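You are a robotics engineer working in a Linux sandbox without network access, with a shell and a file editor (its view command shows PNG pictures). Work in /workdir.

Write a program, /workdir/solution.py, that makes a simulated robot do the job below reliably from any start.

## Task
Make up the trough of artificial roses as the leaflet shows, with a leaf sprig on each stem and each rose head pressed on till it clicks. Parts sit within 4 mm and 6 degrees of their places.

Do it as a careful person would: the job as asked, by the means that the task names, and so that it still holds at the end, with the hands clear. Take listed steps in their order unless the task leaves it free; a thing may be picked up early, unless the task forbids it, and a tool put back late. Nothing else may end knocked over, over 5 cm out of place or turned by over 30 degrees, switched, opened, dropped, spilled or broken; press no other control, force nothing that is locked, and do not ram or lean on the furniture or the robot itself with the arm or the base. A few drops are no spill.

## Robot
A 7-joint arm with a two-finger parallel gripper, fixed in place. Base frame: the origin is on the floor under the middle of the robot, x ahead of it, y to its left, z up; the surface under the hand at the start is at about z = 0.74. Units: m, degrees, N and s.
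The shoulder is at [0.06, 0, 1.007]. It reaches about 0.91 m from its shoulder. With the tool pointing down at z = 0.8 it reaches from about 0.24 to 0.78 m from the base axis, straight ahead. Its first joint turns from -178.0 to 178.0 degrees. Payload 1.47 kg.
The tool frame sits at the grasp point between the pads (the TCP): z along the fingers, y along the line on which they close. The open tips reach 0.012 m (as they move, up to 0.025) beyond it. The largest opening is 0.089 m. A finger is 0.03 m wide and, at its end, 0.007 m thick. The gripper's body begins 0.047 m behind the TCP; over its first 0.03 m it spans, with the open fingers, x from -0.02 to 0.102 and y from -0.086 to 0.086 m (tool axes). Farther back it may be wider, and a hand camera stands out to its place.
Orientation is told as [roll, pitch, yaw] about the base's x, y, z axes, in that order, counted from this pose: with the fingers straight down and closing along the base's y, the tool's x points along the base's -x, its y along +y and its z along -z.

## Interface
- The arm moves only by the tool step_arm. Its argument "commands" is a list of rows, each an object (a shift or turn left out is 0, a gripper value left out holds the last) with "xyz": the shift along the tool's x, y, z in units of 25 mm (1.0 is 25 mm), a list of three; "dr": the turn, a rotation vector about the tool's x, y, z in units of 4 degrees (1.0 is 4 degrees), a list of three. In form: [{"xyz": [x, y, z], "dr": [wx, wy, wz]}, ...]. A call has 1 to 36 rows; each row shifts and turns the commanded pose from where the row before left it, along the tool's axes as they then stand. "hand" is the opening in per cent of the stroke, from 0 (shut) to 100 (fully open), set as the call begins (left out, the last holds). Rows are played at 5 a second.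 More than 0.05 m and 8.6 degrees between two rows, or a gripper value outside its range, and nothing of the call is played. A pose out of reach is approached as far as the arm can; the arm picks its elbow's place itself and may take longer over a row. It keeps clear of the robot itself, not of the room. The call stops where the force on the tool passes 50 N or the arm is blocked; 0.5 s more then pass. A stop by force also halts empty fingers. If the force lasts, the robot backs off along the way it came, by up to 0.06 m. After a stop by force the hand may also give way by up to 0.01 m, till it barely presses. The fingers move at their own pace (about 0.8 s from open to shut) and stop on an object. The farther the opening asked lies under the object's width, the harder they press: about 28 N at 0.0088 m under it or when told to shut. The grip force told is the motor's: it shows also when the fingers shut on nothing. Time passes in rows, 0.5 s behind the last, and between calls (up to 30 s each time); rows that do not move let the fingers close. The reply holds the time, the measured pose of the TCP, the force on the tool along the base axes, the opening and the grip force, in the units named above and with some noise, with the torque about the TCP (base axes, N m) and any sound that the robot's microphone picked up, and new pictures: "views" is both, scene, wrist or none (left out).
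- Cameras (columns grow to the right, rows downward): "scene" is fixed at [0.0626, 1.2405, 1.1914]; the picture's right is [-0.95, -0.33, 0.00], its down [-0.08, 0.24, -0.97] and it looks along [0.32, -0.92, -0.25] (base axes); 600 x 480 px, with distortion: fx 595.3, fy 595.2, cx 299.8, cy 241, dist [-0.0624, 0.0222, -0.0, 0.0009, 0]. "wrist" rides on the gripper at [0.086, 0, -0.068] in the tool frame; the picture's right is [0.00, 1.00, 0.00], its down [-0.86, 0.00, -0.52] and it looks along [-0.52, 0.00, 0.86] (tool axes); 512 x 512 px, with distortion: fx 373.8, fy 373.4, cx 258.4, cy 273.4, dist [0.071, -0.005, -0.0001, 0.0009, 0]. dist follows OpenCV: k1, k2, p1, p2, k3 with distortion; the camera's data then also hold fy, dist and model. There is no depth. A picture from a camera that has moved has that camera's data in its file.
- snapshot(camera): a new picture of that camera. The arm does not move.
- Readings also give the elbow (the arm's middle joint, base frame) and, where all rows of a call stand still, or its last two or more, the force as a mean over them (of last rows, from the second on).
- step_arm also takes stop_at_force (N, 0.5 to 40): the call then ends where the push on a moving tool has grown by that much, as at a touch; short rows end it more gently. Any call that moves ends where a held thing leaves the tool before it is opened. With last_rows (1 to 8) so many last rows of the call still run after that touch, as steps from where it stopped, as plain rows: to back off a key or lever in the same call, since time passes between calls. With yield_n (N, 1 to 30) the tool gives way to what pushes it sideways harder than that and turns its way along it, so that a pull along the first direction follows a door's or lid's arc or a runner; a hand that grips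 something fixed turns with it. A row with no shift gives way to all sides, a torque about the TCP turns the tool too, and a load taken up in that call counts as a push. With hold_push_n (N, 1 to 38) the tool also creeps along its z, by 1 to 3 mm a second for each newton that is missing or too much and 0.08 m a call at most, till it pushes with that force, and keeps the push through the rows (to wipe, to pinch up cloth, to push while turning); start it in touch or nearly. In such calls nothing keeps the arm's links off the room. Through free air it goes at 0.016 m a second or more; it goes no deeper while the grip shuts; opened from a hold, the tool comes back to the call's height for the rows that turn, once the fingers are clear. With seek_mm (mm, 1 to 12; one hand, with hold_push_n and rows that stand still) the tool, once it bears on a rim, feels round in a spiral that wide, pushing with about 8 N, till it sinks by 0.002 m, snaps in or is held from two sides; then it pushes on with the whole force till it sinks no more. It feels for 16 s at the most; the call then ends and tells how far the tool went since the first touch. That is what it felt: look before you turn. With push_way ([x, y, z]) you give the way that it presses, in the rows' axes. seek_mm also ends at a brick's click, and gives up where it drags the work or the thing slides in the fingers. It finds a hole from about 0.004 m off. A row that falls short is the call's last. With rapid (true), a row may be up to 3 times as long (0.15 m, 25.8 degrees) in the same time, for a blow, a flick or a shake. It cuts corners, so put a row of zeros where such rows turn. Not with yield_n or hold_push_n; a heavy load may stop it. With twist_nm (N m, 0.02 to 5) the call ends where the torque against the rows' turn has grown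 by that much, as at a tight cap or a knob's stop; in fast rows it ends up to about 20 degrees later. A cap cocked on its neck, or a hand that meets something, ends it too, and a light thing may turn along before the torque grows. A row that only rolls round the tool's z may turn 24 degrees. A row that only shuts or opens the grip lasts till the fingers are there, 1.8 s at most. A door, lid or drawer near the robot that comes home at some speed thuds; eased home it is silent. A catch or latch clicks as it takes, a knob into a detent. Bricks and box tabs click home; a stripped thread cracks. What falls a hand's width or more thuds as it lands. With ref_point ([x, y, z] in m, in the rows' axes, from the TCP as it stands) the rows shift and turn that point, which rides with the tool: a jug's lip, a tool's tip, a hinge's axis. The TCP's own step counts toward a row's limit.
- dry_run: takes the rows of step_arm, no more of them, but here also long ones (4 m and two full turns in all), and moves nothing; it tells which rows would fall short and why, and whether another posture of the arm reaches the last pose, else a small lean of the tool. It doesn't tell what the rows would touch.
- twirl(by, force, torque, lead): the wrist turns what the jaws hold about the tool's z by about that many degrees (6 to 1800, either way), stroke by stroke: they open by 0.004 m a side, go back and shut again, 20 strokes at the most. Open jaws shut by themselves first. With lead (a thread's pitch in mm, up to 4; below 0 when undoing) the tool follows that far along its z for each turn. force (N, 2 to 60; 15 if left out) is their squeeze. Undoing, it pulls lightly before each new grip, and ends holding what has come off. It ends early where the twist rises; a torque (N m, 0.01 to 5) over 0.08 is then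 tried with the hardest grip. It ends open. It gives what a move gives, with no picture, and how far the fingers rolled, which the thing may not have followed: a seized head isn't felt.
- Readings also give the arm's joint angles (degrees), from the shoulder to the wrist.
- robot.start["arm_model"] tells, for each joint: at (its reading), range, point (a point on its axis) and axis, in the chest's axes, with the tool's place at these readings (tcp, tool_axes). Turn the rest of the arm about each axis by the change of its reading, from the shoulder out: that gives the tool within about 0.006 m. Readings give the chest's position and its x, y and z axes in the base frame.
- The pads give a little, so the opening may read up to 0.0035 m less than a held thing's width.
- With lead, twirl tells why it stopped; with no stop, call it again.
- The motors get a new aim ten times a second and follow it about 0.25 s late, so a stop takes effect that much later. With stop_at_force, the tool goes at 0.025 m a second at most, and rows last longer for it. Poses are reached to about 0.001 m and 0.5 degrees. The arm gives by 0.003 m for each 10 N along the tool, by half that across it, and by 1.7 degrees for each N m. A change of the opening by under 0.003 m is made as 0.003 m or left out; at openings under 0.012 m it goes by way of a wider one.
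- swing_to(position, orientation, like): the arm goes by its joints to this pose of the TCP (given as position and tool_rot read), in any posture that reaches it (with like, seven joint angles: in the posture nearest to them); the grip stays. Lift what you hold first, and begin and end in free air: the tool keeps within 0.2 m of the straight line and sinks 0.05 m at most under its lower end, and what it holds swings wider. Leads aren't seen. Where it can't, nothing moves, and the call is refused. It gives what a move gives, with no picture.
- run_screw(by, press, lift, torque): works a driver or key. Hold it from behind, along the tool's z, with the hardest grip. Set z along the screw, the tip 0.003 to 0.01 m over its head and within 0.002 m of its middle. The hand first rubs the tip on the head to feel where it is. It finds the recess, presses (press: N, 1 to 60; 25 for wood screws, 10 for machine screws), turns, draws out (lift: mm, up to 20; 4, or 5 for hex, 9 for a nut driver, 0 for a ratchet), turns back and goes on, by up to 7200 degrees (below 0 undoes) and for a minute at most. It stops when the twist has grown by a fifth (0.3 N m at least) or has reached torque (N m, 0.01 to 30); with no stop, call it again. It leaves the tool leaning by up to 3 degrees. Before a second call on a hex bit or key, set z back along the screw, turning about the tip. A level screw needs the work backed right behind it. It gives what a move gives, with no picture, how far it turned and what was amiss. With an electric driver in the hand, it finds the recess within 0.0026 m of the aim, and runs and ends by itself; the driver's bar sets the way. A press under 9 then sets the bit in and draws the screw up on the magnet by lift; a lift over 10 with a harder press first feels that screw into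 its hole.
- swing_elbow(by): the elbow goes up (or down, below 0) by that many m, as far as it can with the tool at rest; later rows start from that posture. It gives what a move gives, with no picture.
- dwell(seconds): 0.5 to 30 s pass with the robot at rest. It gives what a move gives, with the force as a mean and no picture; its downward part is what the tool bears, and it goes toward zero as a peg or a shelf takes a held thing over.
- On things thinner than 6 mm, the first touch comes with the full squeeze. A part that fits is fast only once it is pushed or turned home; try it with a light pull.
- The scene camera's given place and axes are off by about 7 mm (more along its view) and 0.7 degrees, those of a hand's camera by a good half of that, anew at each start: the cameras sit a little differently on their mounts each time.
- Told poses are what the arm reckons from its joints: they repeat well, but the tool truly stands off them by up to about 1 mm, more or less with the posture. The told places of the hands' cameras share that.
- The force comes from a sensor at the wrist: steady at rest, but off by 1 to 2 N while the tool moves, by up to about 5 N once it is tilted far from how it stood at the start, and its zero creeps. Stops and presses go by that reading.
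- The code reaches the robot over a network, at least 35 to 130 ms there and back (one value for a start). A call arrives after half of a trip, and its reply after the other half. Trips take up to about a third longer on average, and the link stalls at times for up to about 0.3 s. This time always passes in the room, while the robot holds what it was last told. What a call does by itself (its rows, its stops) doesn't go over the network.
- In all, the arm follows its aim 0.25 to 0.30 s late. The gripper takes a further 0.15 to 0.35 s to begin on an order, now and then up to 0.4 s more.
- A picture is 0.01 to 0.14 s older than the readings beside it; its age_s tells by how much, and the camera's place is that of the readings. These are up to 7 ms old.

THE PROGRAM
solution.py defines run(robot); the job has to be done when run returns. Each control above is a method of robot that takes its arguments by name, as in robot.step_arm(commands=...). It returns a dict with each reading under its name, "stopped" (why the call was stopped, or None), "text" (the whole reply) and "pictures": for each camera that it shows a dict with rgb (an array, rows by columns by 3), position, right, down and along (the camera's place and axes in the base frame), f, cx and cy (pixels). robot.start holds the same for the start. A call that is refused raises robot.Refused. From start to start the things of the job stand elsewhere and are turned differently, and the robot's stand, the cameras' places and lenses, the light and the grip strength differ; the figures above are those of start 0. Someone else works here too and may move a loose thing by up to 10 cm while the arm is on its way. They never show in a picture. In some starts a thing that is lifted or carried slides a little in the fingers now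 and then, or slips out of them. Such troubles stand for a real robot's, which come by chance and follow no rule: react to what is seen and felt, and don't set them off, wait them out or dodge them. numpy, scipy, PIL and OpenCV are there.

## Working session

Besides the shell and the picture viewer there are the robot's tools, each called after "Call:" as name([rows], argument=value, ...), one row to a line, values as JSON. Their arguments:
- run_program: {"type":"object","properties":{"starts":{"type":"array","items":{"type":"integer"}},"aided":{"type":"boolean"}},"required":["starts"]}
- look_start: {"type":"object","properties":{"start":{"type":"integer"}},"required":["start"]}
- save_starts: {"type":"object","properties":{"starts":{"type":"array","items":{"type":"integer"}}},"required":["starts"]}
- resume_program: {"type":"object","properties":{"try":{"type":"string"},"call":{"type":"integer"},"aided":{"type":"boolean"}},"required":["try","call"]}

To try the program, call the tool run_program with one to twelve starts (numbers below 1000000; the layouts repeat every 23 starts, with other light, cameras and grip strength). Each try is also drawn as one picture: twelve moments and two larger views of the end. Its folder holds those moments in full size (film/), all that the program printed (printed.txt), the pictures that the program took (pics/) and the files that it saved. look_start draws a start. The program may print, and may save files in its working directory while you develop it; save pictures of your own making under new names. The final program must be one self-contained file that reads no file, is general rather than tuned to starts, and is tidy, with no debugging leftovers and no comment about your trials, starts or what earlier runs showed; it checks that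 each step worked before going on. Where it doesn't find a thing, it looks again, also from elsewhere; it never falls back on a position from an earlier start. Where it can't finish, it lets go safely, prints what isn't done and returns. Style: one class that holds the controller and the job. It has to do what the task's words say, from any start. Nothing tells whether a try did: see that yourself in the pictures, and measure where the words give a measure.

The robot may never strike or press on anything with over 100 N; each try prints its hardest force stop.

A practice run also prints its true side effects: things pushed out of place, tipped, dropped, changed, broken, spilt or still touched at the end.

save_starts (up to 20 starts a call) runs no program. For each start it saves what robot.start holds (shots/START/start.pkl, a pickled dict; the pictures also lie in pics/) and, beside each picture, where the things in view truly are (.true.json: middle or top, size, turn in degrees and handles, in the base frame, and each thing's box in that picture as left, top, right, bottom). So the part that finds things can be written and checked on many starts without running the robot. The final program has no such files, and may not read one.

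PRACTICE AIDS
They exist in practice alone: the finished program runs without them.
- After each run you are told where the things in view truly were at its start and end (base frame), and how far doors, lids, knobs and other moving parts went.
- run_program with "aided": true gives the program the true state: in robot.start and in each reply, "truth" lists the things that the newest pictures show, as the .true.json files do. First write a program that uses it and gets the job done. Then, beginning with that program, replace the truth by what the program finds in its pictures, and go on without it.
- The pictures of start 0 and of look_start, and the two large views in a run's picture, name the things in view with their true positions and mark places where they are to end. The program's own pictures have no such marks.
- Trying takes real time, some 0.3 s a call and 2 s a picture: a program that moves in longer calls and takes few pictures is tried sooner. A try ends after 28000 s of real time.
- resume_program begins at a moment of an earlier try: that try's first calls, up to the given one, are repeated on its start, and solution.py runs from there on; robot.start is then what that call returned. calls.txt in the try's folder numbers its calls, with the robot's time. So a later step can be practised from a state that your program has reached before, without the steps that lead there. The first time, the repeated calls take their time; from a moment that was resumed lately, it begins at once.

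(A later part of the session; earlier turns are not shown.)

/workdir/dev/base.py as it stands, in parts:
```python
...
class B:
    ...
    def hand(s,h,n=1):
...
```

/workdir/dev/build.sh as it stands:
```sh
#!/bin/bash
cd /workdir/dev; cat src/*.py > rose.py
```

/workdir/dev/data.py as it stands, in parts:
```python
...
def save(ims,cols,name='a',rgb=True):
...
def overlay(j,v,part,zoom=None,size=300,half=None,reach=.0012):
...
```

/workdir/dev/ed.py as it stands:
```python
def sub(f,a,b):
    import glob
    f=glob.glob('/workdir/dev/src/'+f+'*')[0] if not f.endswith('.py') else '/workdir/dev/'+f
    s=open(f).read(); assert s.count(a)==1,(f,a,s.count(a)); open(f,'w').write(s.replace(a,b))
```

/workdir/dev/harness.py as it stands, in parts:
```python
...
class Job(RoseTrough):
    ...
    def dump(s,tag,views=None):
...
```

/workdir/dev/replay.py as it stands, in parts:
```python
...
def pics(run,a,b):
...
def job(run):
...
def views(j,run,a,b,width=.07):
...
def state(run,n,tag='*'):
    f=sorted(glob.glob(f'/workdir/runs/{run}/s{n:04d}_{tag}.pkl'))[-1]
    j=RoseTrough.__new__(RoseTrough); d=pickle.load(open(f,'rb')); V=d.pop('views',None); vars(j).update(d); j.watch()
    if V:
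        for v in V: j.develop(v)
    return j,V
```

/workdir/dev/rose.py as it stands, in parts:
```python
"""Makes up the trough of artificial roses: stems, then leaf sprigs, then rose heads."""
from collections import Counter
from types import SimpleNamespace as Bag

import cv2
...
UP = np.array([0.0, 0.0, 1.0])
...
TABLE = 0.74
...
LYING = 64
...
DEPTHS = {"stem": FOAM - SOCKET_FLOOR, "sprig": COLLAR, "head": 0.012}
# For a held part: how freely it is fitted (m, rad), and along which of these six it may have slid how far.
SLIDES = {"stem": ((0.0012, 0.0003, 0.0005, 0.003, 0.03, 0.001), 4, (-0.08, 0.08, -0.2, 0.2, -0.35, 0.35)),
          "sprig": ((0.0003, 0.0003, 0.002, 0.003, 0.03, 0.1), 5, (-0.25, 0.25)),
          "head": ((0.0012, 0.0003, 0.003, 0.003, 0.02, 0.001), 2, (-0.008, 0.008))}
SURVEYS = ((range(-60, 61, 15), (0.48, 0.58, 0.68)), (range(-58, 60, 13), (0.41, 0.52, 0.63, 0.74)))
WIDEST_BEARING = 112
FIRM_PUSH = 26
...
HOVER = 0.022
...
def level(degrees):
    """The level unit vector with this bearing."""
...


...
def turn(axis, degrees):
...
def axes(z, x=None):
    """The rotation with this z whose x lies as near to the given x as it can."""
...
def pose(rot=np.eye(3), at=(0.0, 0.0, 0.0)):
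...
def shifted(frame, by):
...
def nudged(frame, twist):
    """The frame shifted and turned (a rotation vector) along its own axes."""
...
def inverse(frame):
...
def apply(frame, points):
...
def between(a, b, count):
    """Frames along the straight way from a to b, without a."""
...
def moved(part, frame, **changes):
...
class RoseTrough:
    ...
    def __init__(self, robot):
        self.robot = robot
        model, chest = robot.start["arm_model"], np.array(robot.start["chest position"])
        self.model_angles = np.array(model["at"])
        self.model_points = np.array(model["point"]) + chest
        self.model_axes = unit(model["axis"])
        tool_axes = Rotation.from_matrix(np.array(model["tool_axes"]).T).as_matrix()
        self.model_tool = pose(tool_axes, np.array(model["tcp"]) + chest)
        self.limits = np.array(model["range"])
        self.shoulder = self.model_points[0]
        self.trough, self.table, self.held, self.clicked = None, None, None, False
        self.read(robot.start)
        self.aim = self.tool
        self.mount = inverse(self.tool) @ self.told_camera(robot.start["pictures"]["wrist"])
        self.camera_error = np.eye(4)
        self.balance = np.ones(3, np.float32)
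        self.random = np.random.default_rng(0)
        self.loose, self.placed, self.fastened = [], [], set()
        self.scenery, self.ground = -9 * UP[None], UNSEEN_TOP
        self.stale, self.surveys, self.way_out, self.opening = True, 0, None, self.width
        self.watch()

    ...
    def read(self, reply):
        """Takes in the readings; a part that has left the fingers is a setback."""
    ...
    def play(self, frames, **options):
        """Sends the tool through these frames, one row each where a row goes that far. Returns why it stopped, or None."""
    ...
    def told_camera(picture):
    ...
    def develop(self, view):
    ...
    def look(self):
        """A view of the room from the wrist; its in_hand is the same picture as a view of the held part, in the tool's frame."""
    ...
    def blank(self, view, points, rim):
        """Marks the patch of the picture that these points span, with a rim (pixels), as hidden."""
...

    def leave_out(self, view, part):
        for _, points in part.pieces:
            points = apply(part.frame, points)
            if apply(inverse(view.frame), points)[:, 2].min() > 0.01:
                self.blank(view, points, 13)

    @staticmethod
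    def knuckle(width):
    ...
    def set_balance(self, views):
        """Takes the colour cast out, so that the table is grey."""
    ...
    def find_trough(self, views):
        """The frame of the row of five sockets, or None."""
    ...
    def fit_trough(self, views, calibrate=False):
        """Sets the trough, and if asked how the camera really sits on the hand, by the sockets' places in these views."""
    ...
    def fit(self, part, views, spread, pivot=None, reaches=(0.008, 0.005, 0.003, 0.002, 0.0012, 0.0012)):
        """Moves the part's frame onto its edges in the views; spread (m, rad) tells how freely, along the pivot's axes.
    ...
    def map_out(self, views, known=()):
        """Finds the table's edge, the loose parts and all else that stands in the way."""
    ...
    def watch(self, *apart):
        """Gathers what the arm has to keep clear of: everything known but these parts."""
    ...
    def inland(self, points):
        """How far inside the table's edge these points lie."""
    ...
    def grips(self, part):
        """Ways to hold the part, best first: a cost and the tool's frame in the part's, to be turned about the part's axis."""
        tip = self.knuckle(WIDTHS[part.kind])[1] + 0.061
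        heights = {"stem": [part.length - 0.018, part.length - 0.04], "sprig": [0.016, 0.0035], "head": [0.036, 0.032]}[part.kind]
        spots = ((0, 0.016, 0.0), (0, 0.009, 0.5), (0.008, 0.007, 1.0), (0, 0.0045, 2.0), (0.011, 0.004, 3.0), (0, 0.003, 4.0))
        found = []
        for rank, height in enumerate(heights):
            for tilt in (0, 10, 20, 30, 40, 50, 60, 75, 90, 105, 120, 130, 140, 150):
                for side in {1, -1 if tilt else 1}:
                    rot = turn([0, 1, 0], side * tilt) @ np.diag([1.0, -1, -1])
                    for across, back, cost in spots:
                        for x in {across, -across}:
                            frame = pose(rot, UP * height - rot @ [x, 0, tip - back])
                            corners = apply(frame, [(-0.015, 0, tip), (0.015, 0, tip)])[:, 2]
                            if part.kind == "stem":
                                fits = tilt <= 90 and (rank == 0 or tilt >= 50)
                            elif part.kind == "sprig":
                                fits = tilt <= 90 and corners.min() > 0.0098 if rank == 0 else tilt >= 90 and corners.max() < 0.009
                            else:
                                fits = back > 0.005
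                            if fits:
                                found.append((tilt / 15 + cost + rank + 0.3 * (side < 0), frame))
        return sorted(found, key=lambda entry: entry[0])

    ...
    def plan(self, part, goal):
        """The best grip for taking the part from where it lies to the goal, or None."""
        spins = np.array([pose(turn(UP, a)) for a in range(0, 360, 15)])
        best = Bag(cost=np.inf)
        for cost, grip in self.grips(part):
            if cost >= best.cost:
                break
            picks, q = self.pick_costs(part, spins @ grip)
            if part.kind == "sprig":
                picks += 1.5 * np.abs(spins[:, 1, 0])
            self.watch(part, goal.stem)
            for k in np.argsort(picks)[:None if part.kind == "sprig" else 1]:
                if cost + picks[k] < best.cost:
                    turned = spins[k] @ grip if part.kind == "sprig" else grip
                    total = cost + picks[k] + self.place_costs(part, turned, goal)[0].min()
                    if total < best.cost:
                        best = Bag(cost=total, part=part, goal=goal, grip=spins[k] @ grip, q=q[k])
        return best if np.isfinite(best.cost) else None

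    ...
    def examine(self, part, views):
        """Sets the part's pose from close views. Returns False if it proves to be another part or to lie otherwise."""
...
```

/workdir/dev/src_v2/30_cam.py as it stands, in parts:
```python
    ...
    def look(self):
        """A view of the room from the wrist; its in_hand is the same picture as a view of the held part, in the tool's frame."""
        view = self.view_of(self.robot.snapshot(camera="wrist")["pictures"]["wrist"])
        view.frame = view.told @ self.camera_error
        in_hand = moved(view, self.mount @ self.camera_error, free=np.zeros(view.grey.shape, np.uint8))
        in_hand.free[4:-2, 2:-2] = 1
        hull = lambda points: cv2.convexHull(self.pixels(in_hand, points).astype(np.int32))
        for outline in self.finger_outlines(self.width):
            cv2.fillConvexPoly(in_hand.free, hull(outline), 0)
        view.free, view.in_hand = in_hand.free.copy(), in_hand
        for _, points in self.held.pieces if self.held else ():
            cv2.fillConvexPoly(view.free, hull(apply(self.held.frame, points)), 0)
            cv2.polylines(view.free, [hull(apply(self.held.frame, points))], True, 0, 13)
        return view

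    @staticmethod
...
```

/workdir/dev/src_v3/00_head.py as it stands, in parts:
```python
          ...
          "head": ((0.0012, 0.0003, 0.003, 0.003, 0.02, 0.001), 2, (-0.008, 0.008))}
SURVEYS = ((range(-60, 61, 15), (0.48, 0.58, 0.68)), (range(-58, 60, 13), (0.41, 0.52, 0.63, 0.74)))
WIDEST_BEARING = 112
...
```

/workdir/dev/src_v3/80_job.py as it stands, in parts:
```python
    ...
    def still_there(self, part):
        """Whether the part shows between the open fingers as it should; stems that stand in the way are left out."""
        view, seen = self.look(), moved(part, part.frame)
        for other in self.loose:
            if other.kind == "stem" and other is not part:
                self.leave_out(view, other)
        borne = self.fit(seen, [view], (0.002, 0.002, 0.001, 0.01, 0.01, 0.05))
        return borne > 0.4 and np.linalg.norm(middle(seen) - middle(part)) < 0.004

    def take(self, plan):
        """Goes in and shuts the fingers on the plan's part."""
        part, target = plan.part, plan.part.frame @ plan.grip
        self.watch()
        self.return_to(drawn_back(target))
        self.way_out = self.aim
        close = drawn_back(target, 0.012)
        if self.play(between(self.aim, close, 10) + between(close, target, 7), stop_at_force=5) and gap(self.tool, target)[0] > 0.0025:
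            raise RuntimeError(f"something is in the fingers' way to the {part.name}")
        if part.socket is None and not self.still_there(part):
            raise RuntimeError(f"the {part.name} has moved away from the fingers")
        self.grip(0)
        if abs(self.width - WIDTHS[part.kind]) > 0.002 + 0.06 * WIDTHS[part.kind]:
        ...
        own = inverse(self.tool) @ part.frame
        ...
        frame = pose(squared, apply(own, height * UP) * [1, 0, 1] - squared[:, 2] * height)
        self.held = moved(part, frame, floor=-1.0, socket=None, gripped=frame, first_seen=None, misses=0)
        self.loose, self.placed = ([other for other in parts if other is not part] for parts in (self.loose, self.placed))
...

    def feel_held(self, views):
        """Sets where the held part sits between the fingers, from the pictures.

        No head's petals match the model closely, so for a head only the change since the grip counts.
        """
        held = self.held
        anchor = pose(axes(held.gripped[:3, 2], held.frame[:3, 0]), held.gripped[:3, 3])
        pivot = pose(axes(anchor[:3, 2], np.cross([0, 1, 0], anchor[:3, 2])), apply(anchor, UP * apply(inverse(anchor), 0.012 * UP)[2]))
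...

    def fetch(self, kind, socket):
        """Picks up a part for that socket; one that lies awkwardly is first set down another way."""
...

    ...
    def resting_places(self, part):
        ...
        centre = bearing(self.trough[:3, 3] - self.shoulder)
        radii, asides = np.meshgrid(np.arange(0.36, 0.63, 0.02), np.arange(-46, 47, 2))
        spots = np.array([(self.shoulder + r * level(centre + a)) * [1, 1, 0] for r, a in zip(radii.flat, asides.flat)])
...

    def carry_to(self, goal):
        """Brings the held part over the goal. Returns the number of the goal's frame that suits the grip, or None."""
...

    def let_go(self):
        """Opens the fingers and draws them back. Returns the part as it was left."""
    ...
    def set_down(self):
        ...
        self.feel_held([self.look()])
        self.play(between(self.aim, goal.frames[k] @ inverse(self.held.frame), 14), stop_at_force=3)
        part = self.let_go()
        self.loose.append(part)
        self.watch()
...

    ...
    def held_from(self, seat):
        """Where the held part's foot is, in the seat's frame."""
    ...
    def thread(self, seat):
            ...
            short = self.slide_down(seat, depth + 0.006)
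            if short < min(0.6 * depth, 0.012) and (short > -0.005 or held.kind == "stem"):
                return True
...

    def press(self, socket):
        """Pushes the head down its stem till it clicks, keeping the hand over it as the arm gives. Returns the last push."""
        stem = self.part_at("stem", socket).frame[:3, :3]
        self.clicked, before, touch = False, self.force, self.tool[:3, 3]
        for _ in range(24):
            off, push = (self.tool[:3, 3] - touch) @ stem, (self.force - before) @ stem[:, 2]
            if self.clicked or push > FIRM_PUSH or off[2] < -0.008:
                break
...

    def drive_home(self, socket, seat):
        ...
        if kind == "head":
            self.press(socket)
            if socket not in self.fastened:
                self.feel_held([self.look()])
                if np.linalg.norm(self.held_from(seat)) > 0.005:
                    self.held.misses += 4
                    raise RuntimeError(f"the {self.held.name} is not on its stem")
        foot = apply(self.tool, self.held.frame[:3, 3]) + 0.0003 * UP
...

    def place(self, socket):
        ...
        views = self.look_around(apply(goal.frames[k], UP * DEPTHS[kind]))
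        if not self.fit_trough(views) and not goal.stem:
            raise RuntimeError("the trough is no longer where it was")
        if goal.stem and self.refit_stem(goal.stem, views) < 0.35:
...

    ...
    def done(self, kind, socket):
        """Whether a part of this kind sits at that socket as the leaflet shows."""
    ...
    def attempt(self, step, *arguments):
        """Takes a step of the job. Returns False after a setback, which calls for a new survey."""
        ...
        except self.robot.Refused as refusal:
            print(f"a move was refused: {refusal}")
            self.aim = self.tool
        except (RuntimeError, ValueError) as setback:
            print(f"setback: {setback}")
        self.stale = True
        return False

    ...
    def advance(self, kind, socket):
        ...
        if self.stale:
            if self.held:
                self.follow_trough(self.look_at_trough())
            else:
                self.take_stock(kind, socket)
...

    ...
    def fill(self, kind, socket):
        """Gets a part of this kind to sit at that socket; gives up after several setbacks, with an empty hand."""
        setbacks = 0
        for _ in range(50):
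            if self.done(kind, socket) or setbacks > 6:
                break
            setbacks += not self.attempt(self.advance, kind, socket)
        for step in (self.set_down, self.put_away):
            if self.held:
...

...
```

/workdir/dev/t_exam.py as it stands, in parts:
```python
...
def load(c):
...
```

View /workdir/dev/a.png

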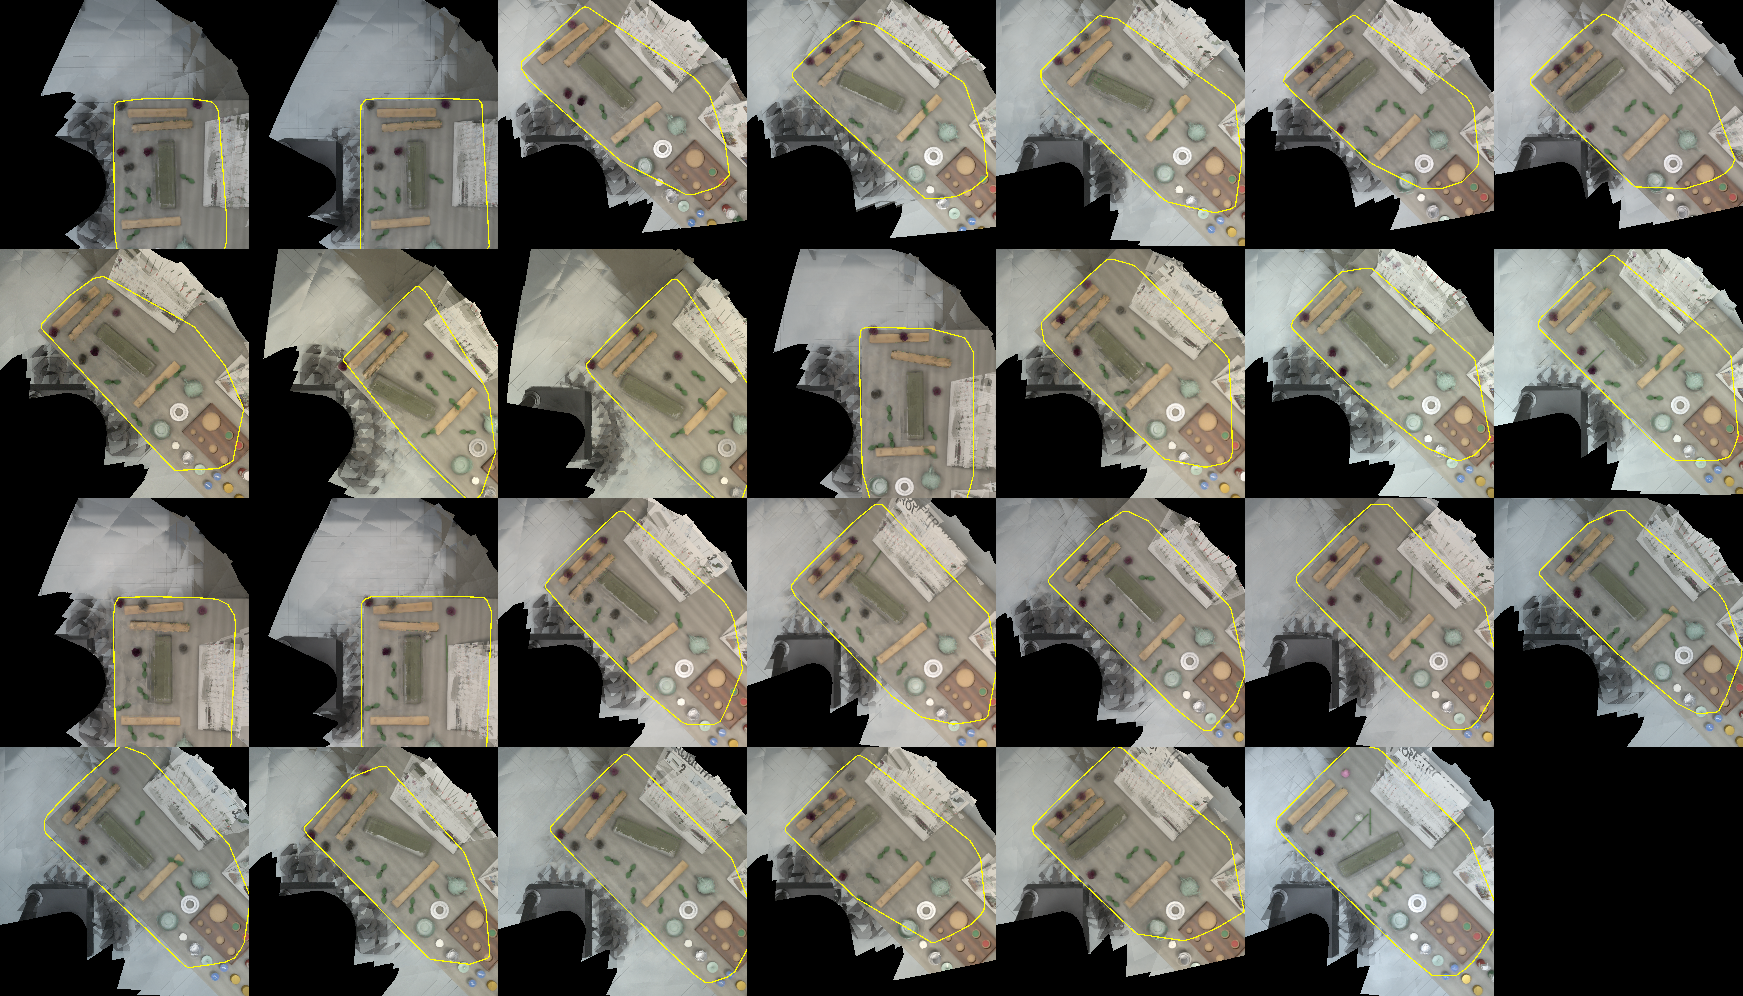

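```bash
cd /workdir/dev; python - <<'E'
from ed import sub
sub('00','from collections import Counter\n','from collections import Counter\nfrom itertools import product\n')
sub('00','''# For a held part: how freely it is fitted (m, rad), and along which of these six it may have slid how far.
SLIDES = {"stem": ((0.0012, 0.0003, 0.0005, 0.003, 0.03, 0.001), 4, (-0.08, 0.08, -0.2, 0.2, -0.35, 0.35)),
          "sprig": ((0.0003, 0.0003, 0.002, 0.003, 0.03, 0.1), 5, (-0.25, 0.25)),
          "head": ((0.0012, 0.0003, 0.003, 0.003, 0.02, 0.001), 2, (-0.008, 0.008))}
''','''# How freely a held part is fitted to a picture: along and about its axes (m, rad).
PLAY = {"stem": (0.0012, 0.0003, 0.0005, 0.003, 0.03, 0.001), "sprig": (0.0003, 0.0003, 0.002, 0.003, 0.03, 0.1),
        "head": (0.0012, 0.0003, 0.003, 0.003, 0.02, 0.001)}
# How it may have slid in the fingers: along its axis (m), tipped between the pads (rad) and spun (rad).
SLIDES = {"stem": ((0, -0.007, -0.015, -0.024, 0.007), (0, -0.08, 0.08, -0.2, 0.2, -0.35, 0.35), (0,)),
          "sprig": ((0,), (0,), (0, -0.22, 0.22, -0.45, 0.45)),
          "head": ((0, -0.008, 0.008), (0,), (0,))}
''')
sub('00','''        self.stale, self.surveys, self.way_out, self.opening = True, 0, None, self.width
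''','''        self.stale, self.surveys, self.setbacks = True, 0, Counter()
        self.way_out, self.opening = None, self.width
''')
s=open('src/80_job.py').read()
a=s.index('        held = self.held\n        anchor = pose('); b=s.index('    def fetch(')
s=s[:a]+'''        held, guesses = self.held, []
        anchor = held.gripped
        pivot = pose(axes(anchor[:3, 2], np.cross([0, 1, 0], anchor[:3, 2])), apply(anchor, UP * apply(inverse(anchor), 0.012 * UP)[2]))
        for along, tipped, spun in product(*SLIDES[held.kind]):
            there = nudged(pivot, [0, 0, 0, 0, tipped, spun])
            guess = moved(held, there @ pose(at=UP * along) @ inverse(pivot) @ anchor)
            spread = PLAY[held.kind] + np.abs([0, 0, along, 0, tipped, spun]) / 4
            guess.borne = self.fit(guess, [view.in_hand for view in views], spread, there, (0.006, 0.004, 0.003, 0.002, 0.0012, 0.0012))
            guesses.append(guess)
        for slide in {0, held.slide}:
            guesses[slide].evidence += 4 * len(views)
        slide = np.argmax([guess.evidence for guess in guesses])
        best = guesses[slide]
        if best.borne > 0.35:
            held.first_seen = best.frame if held.first_seen is None else held.first_seen
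            held.frame = best.frame @ inverse(held.first_seen) @ anchor if held.kind == "head" else best.frame
            held.borne, held.slide = best.borne, slide

'''+s[b:]
a=s.index('        radii, asides = np.meshgrid('); b=s.index('    def carry_to(')
s=s[:a]+'''        radii, asides = np.meshgrid(np.arange(0.36, 0.69, 0.02), np.arange(-50, 51, 2))
        spots = np.array([(self.shoulder + r * level(centre + a)) * [1, 1, 0] for r, a in zip(radii.flat, asides.flat)])
        others = spatial.cKDTree(self.obstacles.data[:, :2])
        span, girth, tilts = {"stem": (part.length / 2, 0.005, (90,)), "sprig": (0.0, 0.043, (0, 30, 50)),
                              "head": (0.0, 0.03, (0, LYING, 85, 100, 110))}[part.kind]
        points = np.vstack([points for _, points in part.pieces]) - UP * part.length / 2
        frames, costs = [], []
        for yaw in range(0, 360, 30):
            line = spots[:, None] + np.linspace(-span, span, 9)[:, None] * level(yaw)
            room = np.minimum(others.query(line[..., :2])[0], self.inland(line) - 0.035).min(1) - girth
            worth = np.where(room > 0.005, 60 * np.minimum(room, 0.05) - 5 * np.abs(radii.ravel() - 0.48), -np.inf)
            for _ in range(4):
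                k = worth.argmax()
                for tilt in {side * tilt for tilt in tilts for side in (1, -1)}:
                    rot = turn(UP, yaw) @ turn([0, 1, 0], tilt)
                    frames.append(pose(rot, spots[k] + UP * (TABLE + 0.001 - np.min(points @ rot[2]))) @ pose(at=-UP * part.length / 2))
                    costs.append(6 + abs(tilt) / 20 - worth[k])
                worth[np.linalg.norm(spots - spots[k], axis=1) < 0.07] = -np.inf
        return Bag(frames=np.array(frames), costs=np.array(costs), rise=HOVER, stem=None, socket=None)

'''+s[b:]
open('src/80_job.py','w').write(s)
sub('80','first_seen=None, misses=0)','first_seen=None, slide=0, misses=0)')
sub('80','''        """Whether the part shows between the open fingers as it should; stems that stand in the way are left out."""
        view, seen = self.look(), moved(part, part.frame)
        for other in self.loose:
            if other.kind == "stem" and other is not part:
                self.leave_out(view, other)
        borne = self.fit(seen, [view], (0.002, 0.002, 0.001, 0.01, 0.01, 0.05))
''','''        """Whether the part shows between the open fingers as it should."""
        seen = moved(part, part.frame)
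        borne = self.fit(seen, [self.look()], (0.002, 0.002, 0.001, 0.01, 0.01, 0.05))
''')
sub('80','if part.socket is None and not self.still_there(part):','if part.kind != "stem" and part.socket is None and not self.still_there(part):')
sub('30','''        if self.held:
            self.leave_out(view, moved(self.held, self.tool @ self.held.frame))
''','''        for _, points in self.held.pieces if self.held else ():
            points = apply(self.held.frame, points)
            if apply(inverse(in_hand.frame), points)[:, 2].min() > 0.01:
                self.blank(view, apply(self.tool, points), 13)
''')
sub('30','''    def leave_out(self, view, part):
        for _, points in part.pieces:
            points = apply(part.frame, points)
            if apply(inverse(view.frame), points)[:, 2].min() > 0.01:
                self.blank(view, points, 13)

''','')
sub('80','if short < min(0.6 * depth, 0.012) and (short > -0.005 or held.kind == "stem"):','if -0.005 < short < min(0.6 * depth, 0.012):')
sub('80','''        self.play(between(self.aim, goal.frames[k] @ inverse(self.held.frame), 14), stop_at_force=3)
        part = self.let_go()
''','''        self.way_out, rest = self.aim, goal.frames[k] @ inverse(self.held.frame)
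        if not self.play(between(self.aim, rest, 12) + between(rest, shifted(rest, -0.015 * UP), 15), stop_at_force=3):
            raise RuntimeError(f"the {self.held.name} finds nothing to rest on")
        part = self.let_go()
''')
sub('80','''        if not self.fit_trough(views) and not goal.stem:
''','''        looks_down = self.tool[2, 2] < -0.7
        if not self.fit_trough(views) and looks_down and not goal.stem:
''')
sub('80','''keeping the hand over it as the arm gives. Returns the last push."""''','''keeping the hand over it as the arm gives. Returns the hardest push."""''')
sub('80','''        self.clicked, before, touch = False, self.force, self.tool[:3, 3]
        for _ in range(24):
            off, push = (self.tool[:3, 3] - touch) @ stem, (self.force - before) @ stem[:, 2]
''','''        self.clicked, before, touch, push = False, self.force, self.tool[:3, 3], 0.0
        for _ in range(24):
            off, push = (self.tool[:3, 3] - touch) @ stem, max(push, (self.force - before) @ stem[:, 2])
''')
sub('80','''            self.press(socket)
            if socket not in self.fastened:
                self.feel_held([self.look()])
                if np.linalg.norm(self.held_from(seat)) > 0.005:
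                    self.held.misses += 4
''','''            push = self.press(socket)
            if socket not in self.fastened:
                self.feel_held([self.look()])
                if push < FIRM_PUSH / 2 or np.linalg.norm(self.held_from(seat) * [1, 1, 0.6]) > 0.005:
                    self.held.misses += 12
''')
sub('80','''            print(f"a move was refused: {refusal}")
            self.aim = self.tool
        except (RuntimeError, ValueError) as setback:
            print(f"setback: {setback}")
        self.stale = True
''','''            trouble, self.aim = f"a move was refused: {refusal}", self.tool
        except (RuntimeError, ValueError) as setback:
            trouble = str(setback)
        print(f"setback: {trouble}")
        self.setbacks[trouble] += 1
        self.stale = True
''')
sub('80','''gives up after several setbacks, with an empty hand."""
        setbacks = 0
        for _ in range(50):
            if self.done(kind, socket) or setbacks > 6:
                break
            setbacks += not self.attempt(self.advance, kind, socket)
''','''gives up, with an empty hand, when setbacks pile up or recur."""
        self.setbacks.clear()
        for _ in range(50):
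            if self.done(kind, socket) or self.setbacks.total() > 7 or 3 in self.setbacks.values():
                break
            self.attempt(self.advance, kind, socket)
''')
sub('70','''        """The best grip for taking the part from where it lies to the goal, or None."""''','''        """The best grip for taking the part from where it lies to the goal, or None; setbacks make it vary."""''')
sub('70','''            if part.kind == "sprig":
                picks += 1.5''','''            picks += self.random.uniform(0, self.setbacks.total(), len(picks))
            if part.kind == "sprig":
                picks += 1.5''')
sub('70','''{"stem": [part.length - 0.018, part.length - 0.04], "sprig": [0.016, 0.0035], "head": [0.036, 0.032]}[part.kind]''',
'''{"stem": part.length - np.array([0.018, 0.04, 0.082, 0.115]), "sprig": [0.016, 0.0035], "head": [0.036, 0.032]}[part.kind]''')
sub('replay.py',"vars(j).update(d); j.watch()","vars(j).update(d); j.setbacks=Counter(); j.watch()")
E
./build.sh; python -V; cat t_held.py; cat snapsof.py
```

```text
Python 3.13.15
import re,glob,sys,numpy as np
vec=lambda s:np.array(list(map(float,s.split())))
for kind in ('stem','sprig','head'):
  print(kind,'gripped err | last-before-slide err (tool xyz) | stem err')
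  for f in sorted(sum((glob.glob(f'/workdir/runs/{r}_start*/log.txt') for r in sys.argv[1:]),[])):
    G,L,M=[],[],[];cur=None
    for l in open(f):
        if 'PLAN' in l: cur=dict(ok=kind in l,g=None,last=None,done=False); th=l.split('theta')[1].split()[0]
        m=re.search(r'held .*shift \[(.*?)\].*err\[(.*?)\]',l)
        if m and cur and cur['ok'] and not cur['done']:
            cur['last']=vec(m[2])
            if cur['g'] is None: cur['g']=vec(m[2])-vec(m[1])
        if 'slide short' in l and cur and cur['ok'] and not cur['done'] and cur['g'] is not None:
            cur['done']=True; G.append(cur['g']); L.append(cur['last']); M.append(float(l.split('short')[1].split()[0])>7)
    if G: print(' ',f.split('/')[3],'g x',np.array(G)[:,0].round(1),'y',np.mean(G,0)[1].round(1),'| last x',np.array(L)[:,0].round(1),'y',np.mean(L,0)[1].round(1),'miss',np.int8(M))
import sys; sys.path.insert(0,'/workdir/dev')
from t_exam import *
def snaps(run,a,b):
    calls=[l.split() for l in open(f'/workdir/runs/{run}/calls.txt') if l[0].isdigit()]
    S=[int(c[0]) for c in calls if c[-1]=='snapshot']
    P=sorted((p for p in glob.glob(f'/workdir/runs/{run}/pics/*.json') if not os.path.basename(p).startswith('000')),key=lambda p:int(os.path.basename(p).split('_')[0]))
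    return [p for k,p in zip(S,P) if a<k<=b]
if __name__=='__main__':
  c=Bag(run='018_start14',n0=172,files=snaps('018_start14',187,196),variant='white'); j,V,t=load(c)
  print([(V.index(v),k) for v,k,_ in j.sightings(V,j.trough)] if 0 else [[k for _,k,_ in j.sightings([v],j.trough)] for v in V])
  save([cv2.resize(v.rgb,(340,340),interpolation=cv2.INTER_AREA) for v in V],4)
```

```bash
cd /workdir/dev; python - <<'E'
from ed import sub
sub('00','True, 0, Counter()','True, 0, []')
sub('80','self.setbacks[trouble] += 1','self.setbacks.append(trouble)')
sub('80','self.setbacks.total() > 7 or 3 in self.setbacks.values()','len(self.setbacks) > 7 or 3 in Counter(self.setbacks).values()')
sub('70','self.setbacks.total()','len(self.setbacks)')
sub('replay.py','j.setbacks=Counter()','j.setbacks=[]')
E
./build.sh; cat > t_stemheld.py <<'E'
from replay import *
def setup(run):
    s=int(run.split('start')[1]); j=job(run); P=pics(run,0,700); j.mount=inverse(j.tool)@j.told_camera(P[0]) if s<23 else None
    return j,P
for run in sys.argv[1:]:
    j=job(run); P=pics(run,0,720)
    j.mount=inverse(j.tool)@j.told_camera(j.robot.start['pictures']['wrist'])
    k=next(i for i,p in enumerate(P) if i>10 and abs(p['position'][2]-1.2)>.012); end=P[k+5]['n']
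    V=views(j,run,1,end); j.set_balance(V); j.trough=j.find_trough(V[:-6]); j.fit_trough(V,calibrate=True); j.map_out([v for v in V if abs(v.told[2,3]-1.2)<.012][-27:])
    def see(p,w): j.robot.pic=p; j.width=w; j.tool=j.told_camera(p)@inverse(j.mount); return j.look()
    for i,p in enumerate(P[:-7]):
        tool=j.told_camera(p)@inverse(j.mount)
        for part in j.loose:
            if part.kind=='stem' and np.linalg.norm(apply(part.frame,UP*(part.length-.018))-tool[:3,3])<.016 and np.linalg.norm(np.array(P[i+1]['position'])-p['position']-.04*UP)<.006:
                j.held=None; j.examine(part,[see(q,.02) for q in P[i-4:i]])
                own = inverse(tool) @ part.frame; height = inverse(own)[2, 3]
                squared = axes(own[:3, 2] * [1, 0, 1], np.cross(own[:3, 2], [0, 1, 0]))
                frame = pose(squared, apply(own, height * UP) * [1, 0, 1] - squared[:, 2] * height)
                j.held = moved(part, frame, floor=-1.0, socket=None, gripped=frame, first_seen=None, slide=0, misses=0); out=[]; t=time.time()
                for q in P[i+1:i+7]:
                    j.held.borne=0; j.feel_held([see(q,.0059)]); h=j.held; d=apply(inverse(frame),h.frame[:3,3])*1000; out.append('%d:%.2f %.1f/%.1f'%(h.slide,h.borne,d[0],d[2]))
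                print(run[-2:],p['n'],part.variant[0],' | '.join(out),'%.1fs'%((time.time()-t)/6),flush=True)
E
(python -W ignore t_stemheld.py 020_start{23,24,25,27} > o1.txt 2>&1 &  python -W ignore t_stemheld.py 020_start{28,29,31} 018_start0 > o2.txt 2>&1; wait); cat o1.txt o2.txt
```

```text
23 197 s 0:0.97 -1.8/0.1 | 0:0.93 -1.2/0.2 | 0:0.96 -2.0/0.1 | 0:0.90 -1.4/0.2 | 0:0.97 -1.0/0.1 | 0:0.88 -1.3/0.2 0.3s
23 240 s 0:1.00 -0.3/0.1 | 0:1.00 -0.1/0.1 | 0:0.97 -0.2/0.1 | 0:1.00 0.3/0.1 | 0:0.95 -0.2/0.1 | 0:0.95 0.4/0.1 0.3s
23 282 m 0:0.99 -0.8/0.1 | 0:0.89 -0.6/0.1 | 0:0.98 -0.4/0.1 | 0:0.94 -0.1/0.1 | 0:1.00 -0.7/0.1 | 0:0.89 -0.4/0.1 0.3s
23 324 m 0:1.00 -1.4/0.1 | 0:1.00 -1.2/0.1 | 0:1.00 -1.1/0.1 | 0:0.98 -1.1/0.1 | 0:0.95 -0.9/0.1 | 0:1.00 -0.9/0.1 0.3s
23 363 l 0:0.98 -1.9/-0.1 | 0:0.98 -1.3/0.0 | 0:1.00 -1.3/0.1 | 0:0.96 -1.2/0.1 | 0:1.00 -1.1/0.1 | 0:0.99 -1.2/0.1 0.3s
24 109 s 0:0.93 -2.7/0.0 | 0:0.00 -2.7/0.0 | 0:0.00 -2.7/0.0 | 0:0.00 -2.7/0.0 | 0:0.00 -2.7/0.0 | 0:0.00 -2.7/0.0 0.3s
24 222 s 0:0.97 -0.8/0.0 | 2:1.00 0.5/0.0 | 2:1.00 -0.3/0.0 | 0:1.00 -0.3/0.1 | 0:1.00 -0.6/0.1 | 0:0.93 -0.4/0.1 0.3s
24 560 m 0:1.00 -0.8/0.0 | 0:0.98 -0.5/0.0 | 0:1.00 -0.7/0.0 | 0:1.00 -0.0/0.0 | 0:1.00 -0.6/0.1 | 0:0.99 -0.0/0.1 0.3s
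24 600 m 0:0.92 -1.0/0.0 | 0:0.96 -0.7/0.1 | 0:1.00 -0.7/0.0 | 0:1.00 -0.1/0.0 | 0:0.99 -0.4/0.1 | 0:0.95 -0.1/0.1 0.3s
24 640 l 22:0.99 -9.6/-23.3 | 22:0.00 -9.6/-23.3 | 23:0.55 9.9/-28.5 | 23:0.79 10.8/-28.3 | 23:0.61 9.3/-28.3 | 23:0.00 9.3/-28.3 0.3s
25 104 s 0:1.00 -0.5/-0.1 | 0:1.00 -0.1/0.0 | 0:1.00 -0.3/0.0 | 0:1.00 -0.2/-0.1 | 0:0.98 -0.5/0.1 | 0:1.00 -0.3/0.1 0.3s
25 148 s 0:0.96 -0.9/0.1 | 0:1.00 -0.9/0.1 | 0:0.97 -0.8/0.0 | 0:0.98 -1.0/0.0 | 0:1.00 -0.9/0.1 | 0:1.00 -0.9/0.1 0.3s
25 189 m 0:1.00 -0.6/0.1 | 0:0.99 -0.5/0.1 | 0:1.00 -0.6/0.1 | 0:1.00 -0.1/0.1 | 0:1.00 -0.4/0.1 | 0:0.97 -0.3/0.1 0.3s
25 232 m 7:0.99 -5.5/-4.6 | 7:0.96 -2.1/-3.3 | 0:0.98 -0.6/0.1 | 0:0.98 -0.7/0.0 | 0:0.96 -1.8/-0.0 | 0:0.98 -0.7/0.1 0.3s
25 274 l 0:0.95 -0.3/0.1 | 0:0.96 -0.5/-0.0 | 0:1.00 -0.5/-0.0 | 0:0.98 -0.6/0.1 | 0:0.99 -0.6/-0.0 | 0:0.99 -0.7/-0.0 0.3s
27 103 s 0:0.97 -1.1/0.1 | 0:0.99 -0.9/0.1 | 0:0.98 -0.9/0.1 | 0:1.00 -0.5/0.1 | 0:1.00 -1.0/0.1 | 0:0.96 -0.8/0.1 0.3s
27 146 s 0:0.96 -1.3/0.1 | 0:0.95 -0.8/0.2 | 0:0.97 -1.6/0.1 | 0:0.95 -0.8/0.1 | 0:0.99 -0.6/0.2 | 0:0.98 -0.7/0.1 0.3s
27 190 m 0:0.96 -1.7/0.1 | 0:0.98 -1.3/0.1 | 0:0.93 -1.1/0.2 | 0:1.00 -1.0/0.2 | 0:0.96 -1.9/0.2 | 0:0.98 -1.3/0.2 0.3s
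27 229 m 0:0.99 -1.5/0.0 | 0:0.98 -1.1/0.1 | 0:0.97 -1.6/0.1 | 0:0.98 -1.4/0.0 | 0:0.97 -1.4/0.1 | 0:0.96 -1.2/0.1 0.3s
27 271 l 0:0.87 -0.4/0.1 | 0:0.80 -0.5/0.1 | 0:1.00 -0.5/0.1 | 0:0.78 -0.8/0.1 | 0:0.86 -0.7/0.1 | 0:0.91 -0.4/0.1 0.2s
28 96 s 0:1.00 -0.7/0.2 | 0:1.00 -0.5/0.1 | 0:1.00 -0.4/0.2 | 0:1.00 -0.3/0.1 | 0:1.00 -0.6/0.1 | 0:0.97 -0.4/0.1 0.3s
28 140 s 0:0.95 -1.7/0.0 | 0:1.00 -0.9/0.2 | 0:1.00 -1.7/0.1 | 0:0.98 -1.3/0.2 | 0:1.00 -1.2/0.2 | 0:1.00 -1.2/0.2 0.3s
28 185 m 0:0.96 -0.5/-0.1 | 0:1.00 -0.2/-0.1 | 0:1.00 -0.5/-0.1 | 0:1.00 -0.1/-0.0 | 0:0.95 -0.0/-0.1 | 0:1.00 -0.1/-0.0 0.3s
28 228 m 0:1.00 -0.5/0.1 | 0:0.98 -0.3/0.1 | 0:0.99 0.3/0.2 | 0:0.98 0.1/0.2 | 0:0.96 0.0/0.0 | 0:1.00 -0.0/0.2 0.3s
28 265 l 0:0.97 -0.8/0.0 | 0:0.92 -0.7/0.1 | 0:0.95 -2.2/-0.1 | 0:0.98 -1.2/-0.0 | 0:0.97 -0.5/0.1 | 0:0.97 -1.1/0.1 0.3s
29 98 s 0:0.95 -0.6/-0.0 | 0:1.00 -0.7/-0.0 | 0:1.00 -0.7/0.0 | 0:1.00 -0.4/0.0 | 0:1.00 -0.7/-0.0 | 0:0.99 -0.6/-0.0 0.3s
29 141 s 0:0.94 -1.0/-0.0 | 0:1.00 -0.8/-0.0 | 0:1.00 -0.9/-0.0 | 0:1.00 -0.8/0.1 | 0:1.00 -0.8/-0.0 | 0:1.00 -1.0/-0.0 0.3s
29 185 m 0:0.96 -1.2/0.0 | 0:0.96 -1.3/0.0 | 0:0.98 -0.9/0.0 | 0:0.98 -1.0/0.0 | 0:0.98 -1.4/0.0 | 0:0.95 -1.2/0.0 0.3s
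29 240 m 0:0.98 -0.9/0.0 | 0:1.00 -0.7/-0.0 | 0:0.98 -0.9/0.0 | 0:1.00 -0.5/-0.0 | 0:1.00 -0.7/0.0 | 0:0.98 -0.7/-0.0 0.3s
29 281 l 8:0.94 -7.5/-6.9 | 0:0.96 -0.3/-0.0 | 0:0.89 -0.3/-0.0 | 0:0.77 -0.5/-0.0 | 0:1.00 -0.3/-0.0 | 9:0.58 20.0/-5.9 0.2s
31 96 s 0:1.00 -0.3/0.0 | 0:0.96 0.6/0.0 | 0:1.00 0.1/0.0 | 0:1.00 -0.1/0.1 | 0:1.00 -0.2/-0.2 | 0:1.00 0.5/-0.1 0.3s
31 139 s 0:1.00 -0.9/-0.1 | 0:1.00 0.0/0.1 | 0:1.00 -1.2/-0.1 | 0:1.00 -0.2/0.1 | 0:1.00 0.1/0.1 | 0:0.96 0.1/-0.0 0.3s
31 184 m 0:0.91 -0.5/0.1 | 0:0.98 -0.2/0.1 | 0:0.99 -0.3/0.1 | 0:1.00 -0.4/0.1 | 0:0.93 -2.7/0.1 | 0:1.00 -0.4/0.1 0.3s
31 225 m 0:0.96 -0.5/0.0 | 0:0.96 -0.3/0.1 | 0:1.00 0.1/0.1 | 0:0.98 -0.1/0.0 | 0:0.99 0.1/0.0 | 0:1.00 -0.2/0.0 0.3s
31 268 l 0:0.89 -1.3/0.0 | 0:0.95 -0.9/0.0 | 0:0.99 -0.1/0.0 | 0:1.00 -0.0/0.0 | 0:0.86 0.1/0.0 | 0:0.98 -0.2/0.0 0.3s
t0 197 s 0:0.94 -0.9/-0.0 | 0:0.84 0.9/0.0 | 0:0.97 0.8/-0.0 | 0:0.83 1.2/-0.0 | 0:1.00 1.5/0.0 | 15:0.78 -7.1/-19.0 0.3s
t0 240 s 0:0.98 -0.8/-0.0 | 0:0.97 -0.8/0.1 | 0:0.97 -0.7/0.1 | 0:1.00 -0.4/0.1 | 0:0.97 -1.0/0.1 | 0:0.97 -0.8/0.1 0.3s
t0 293 m 0:0.94 -0.5/-0.0 | 0:0.90 -0.3/0.0 | 0:0.98 -0.2/0.0 | 0:0.87 -0.0/0.0 | 0:0.95 -0.1/-0.0 | 0:0.90 -0.3/0.0 0.3s
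t0 335 m 0:0.96 -0.8/-0.0 | 0:0.97 -0.5/-0.0 | 0:0.98 -0.5/-0.0 | 0:1.00 -0.7/-0.0 | 0:1.00 -0.5/-0.0 | 0:1.00 -0.6/-0.0 0.3s
t0 374 l 0:0.98 -2.4/0.0 | 0:1.00 -0.9/0.1 | 0:0.98 -0.8/0.0 | 0:0.99 -1.2/0.1 | 0:0.98 -1.0/-0.0 | 0:1.00 -1.4/0.1 0.3s
```

```bash
cd /workdir/dev; python - <<'E'
s=open('t_stemheld.py').read()
a=s.index("                for q in P[i+1:i+7]:")
s=s[:a]+'''                C.append((run,p['n'],j.held,[Bag(**{k:v for k,v in vars(see(q,.0059).in_hand).items() if k in('rgb','frame','lens','dist','free')}) for q in P[i+1:i+7]],j.balance))
pickle.dump(C,open(f'/workdir/dev/held_{sys.argv[1]}.pkl','wb'))
'''
s=s.replace("for run in sys.argv[1:]:","C=[]\nfor run in sys.argv[1:]:")
open('t_stemheld_dump.py','w').write(s)
E
(python -W ignore t_stemheld_dump.py 020_start{23,24,25,27} &  python -W ignore t_stemheld_dump.py 020_start{28,29,31} 018_start0; wait)
cat > t_sh2.py <<'E'
from replay import *
C=sum((pickle.load(open(f,'rb')) for f in sorted(glob.glob('held_*.pkl'))),[])
j=job('020_start23')
class Rec(RoseTrough):
    def fit(s,p,*a): b=super().fit(p,*a); s.G.append(p); return b
j.__class__=Rec
def feel(held,v,bal):
    j.balance=bal; j.held=moved(held,held.frame); j.G=[]; j.feel_held([Bag(in_hand=j.develop(v))]); return j.G
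if __name__=='__main__':
  ims=[]
  for run,n,held,V,bal in C:
    for k,v in enumerate(V):
        G=feel(held,v,bal); h=j.held
        if np.linalg.norm(h.frame[:3,3]-held.frame[:3,3])>.003:
            print(run,n,k,h.slide,'b0 %.2f b %.2f e0 %.1f e %.1f'%(G[0].borne,h.borne,G[0].evidence-4,G[h.slide].evidence))
            for g in (G[0],G[h.slide]): ims.append(overlay(j,v,g,size=400,half=.05)[:,130:270])
  save(ims,12)
E
python -W ignore t_sh2.py
```

```text
020_start24 640 0 22 b0 0.94 b 0.99 e0 20.0 e 27.8
020_start24 640 2 23 b0 0.45 b 0.55 e0 1.7 e 8.4
020_start24 640 3 23 b0 0.66 b 0.79 e0 10.0 e 22.3
020_start24 640 4 23 b0 0.58 b 0.61 e0 6.9 e 11.9
020_start25 232 0 7 b0 0.94 b 0.99 e0 23.1 e 27.2
020_start29 281 0 8 b0 0.74 b 0.94 e0 9.8 e 14.0
020_start29 281 5 9 b0 0.31 b 0.58 e0 -2.6 e 6.2
018_start0 197 5 15 b0 0.84 b 0.78 e0 15.9 e 20.5
```

View /workdir/dev/a.png

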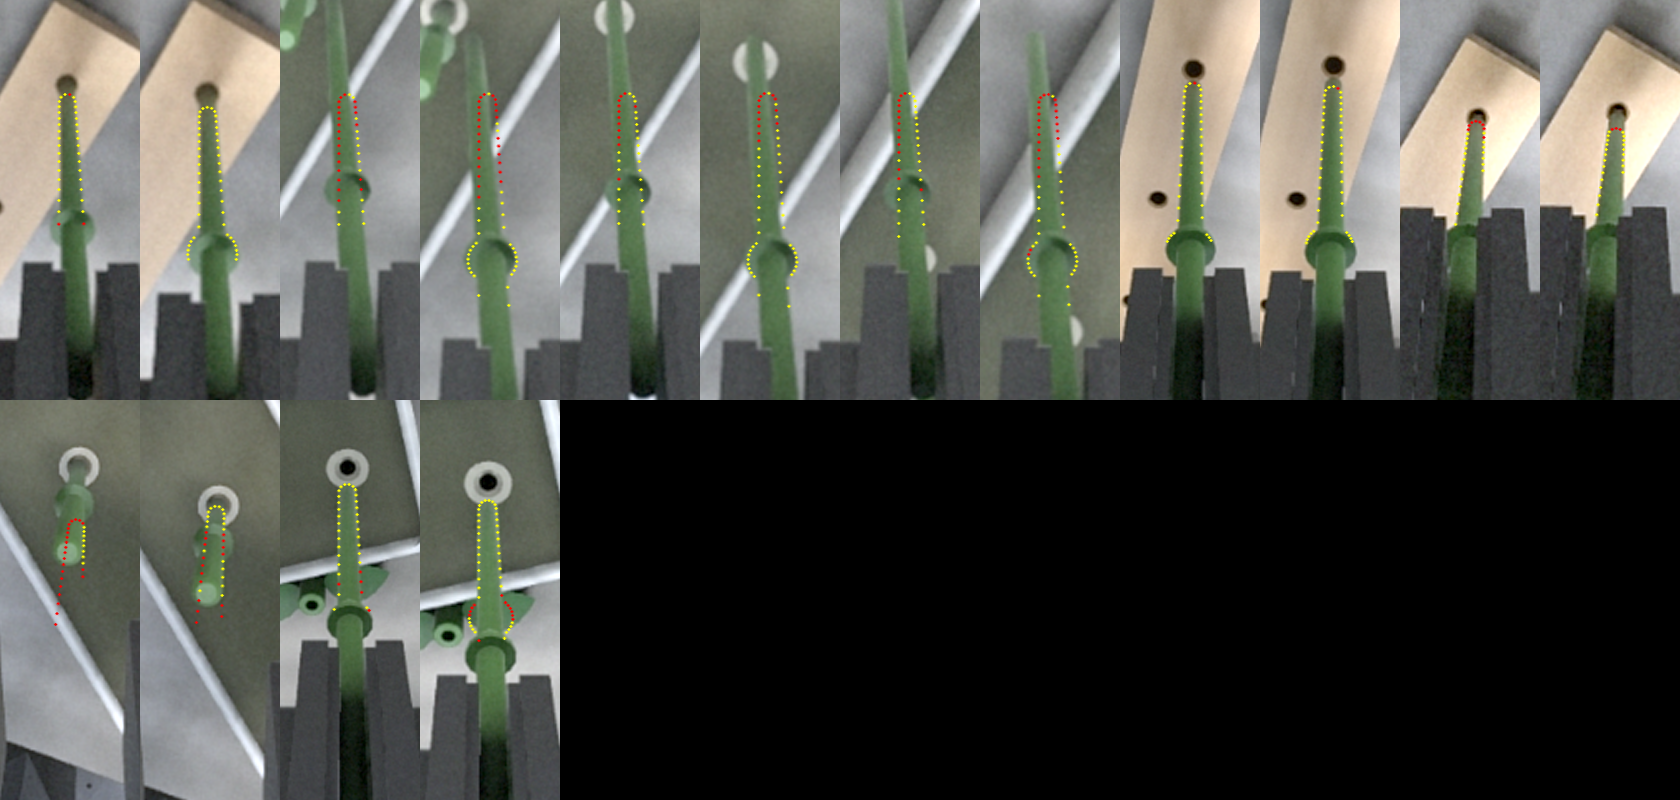

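```bash
cd /workdir/dev; python - <<'E'
from ed import sub
s=open('src/00_head.py').read()
a=s.index('# How freely a held part'); b=s.index('SURVEYS =')
s=s[:a]+'''# For a held part: how freely it is fitted (m, rad), and along which of these six it may have slid how far.
SLIDES = {"stem": ((0.0012, 0.0003, 0.0005, 0.003, 0.03, 0.001), 4, (-0.08, 0.08, -0.2, 0.2, -0.35, 0.35)),
          "sprig": ((0.0003, 0.0003, 0.002, 0.003, 0.03, 0.1), 5, (-0.25, 0.25)),
          "head": ((0.0012, 0.0003, 0.003, 0.003, 0.02, 0.001), 2, (-0.008, 0.008))}
'''+s[b:]
s=s.replace('from itertools import product\n','')
open('src/00_head.py','w').write(s)
old=open('src_v3/80_job.py').read(); s=open('src/80_job.py').read()
body=old[old.index('    def feel_held('):old.index('    def fetch(')]
s=s[:s.index('    def feel_held(')]+body+s[s.index('    def fetch('):]
s=s.replace('first_seen=None, slide=0, misses=0)','first_seen=None, misses=0)')
open('src/80_job.py','w').write(s)
sub('80','''    def feel_held(self, views):
        """Sets where the held part sits between the fingers, from the pictures.
''','''    def fit_held(self, views):
        """Sets where the held part sits between the fingers, from these views in the tool's frame.
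''')
sub('80','self.fit(guess, [view.in_hand for view in views], spread, there,','self.fit(guess, views, spread, there,')
sub('80','''    def fetch(''','''    def collar_shift(self, views):
        """How far along the held stem its collar clearly shows from where it should; 0 if it does not."""
        stem = self.held
        collars = [moved(stem, stem.frame @ pose(at=UP * by), pieces=stem.pieces[1:]) for by in np.arange(-0.03, 0.013, 0.003)]
        for collar in collars:
            self.fit(collar, views, (0.0003, 0.0003, 0.002, 0.001, 0.001, 0.001), reaches=(0.002, 0.0012, 0.0008))
        best = max(collars, key=lambda collar: collar.evidence)
        shift = apply(inverse(stem.frame), best.frame[:3, 3])[2]
        return shift if best.evidence > 3 * len(views) and abs(shift) > 0.003 else 0.0

    def feel_held(self, views):
        """Follows the held part as it slides in the fingers."""
        views = [view.in_hand for view in views]
        self.fit_held(views)
        for _ in range(3 if self.held.kind == "stem" else 0):
            shift = self.collar_shift(views)
            if not shift:
                break
            self.held.gripped = self.held.gripped @ pose(at=UP * shift)
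            self.fit_held(views)

    def fetch(''')
E
./build.sh; cat > t_sh3.py <<'E'
from replay import *
C=sum((pickle.load(open(f,'rb')) for f in sorted(glob.glob('held_*.pkl'))),[])
j=job('020_start23')
class Rec(RoseTrough):
    def fit(s,p,*a,**k): b=super().fit(p,*a,**k); s.G.append(p); return b
j.__class__=Rec
def feel(held,v,bal,twist=np.zeros(6)):
    piv=pose(held.frame[:3,:3],apply(held.frame,UP*(held.length-.02))); f=piv@pose(turn([0,1,0],twist[4]))@pose(at=twist[:3])@inverse(piv)@held.frame
    j.balance=bal; j.held=moved(held,f,gripped=f); j.G=[]; j.feel_held([Bag(in_hand=j.develop(v))]); return apply(inverse(held.frame),j.held.frame[:3,3])*1000
E=[]
for run,n,held,V,bal in C:
    for k,v in enumerate(V):
        d=feel(held,v,bal); e=[(g.evidence,apply(inverse(held.frame),g.frame[:3,3])[2]*1000) for g in j.G[7:22]]
        E.append((max([x for x,z in e if abs(z)>3]+[-9]),max([x for x,z in e if abs(z)<=3]+[-9])))
        if np.linalg.norm(d)>3: print(run,n,k,d.round(1),np.round(E[-1],1))
E=np.array(E); print('false top',np.sort(E[:,0])[::-1][:12].round(1),'true pct',np.percentile(E[:,1],[10,50,90]).round(1))
E
python -W ignore t_sh3.py
```

```text
020_start23 282 4 [ -3.2  -0.  -18.2] [3.2 2.1]
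020_start23 324 2 [-3.6  0.  -5.6] [4.7 2.5]
020_start24 600 4 [-2.4 -0.5 -5. ] [5.3 4.9]
020_start24 640 0 [ -7.6  -0.6 -17.3] [8.3 0. ]
020_start29 281 5 [18.9  0.   1.1] [0 0]
020_start31 184 4 [-4.  -0.1 -3.1] [3.  6.3]
false top [8.3 5.5 5.3 4.7 4.3 3.7 3.6 3.2 3.  2.8 2.5 2.4] true pct [0.  4.6 6.7]
```

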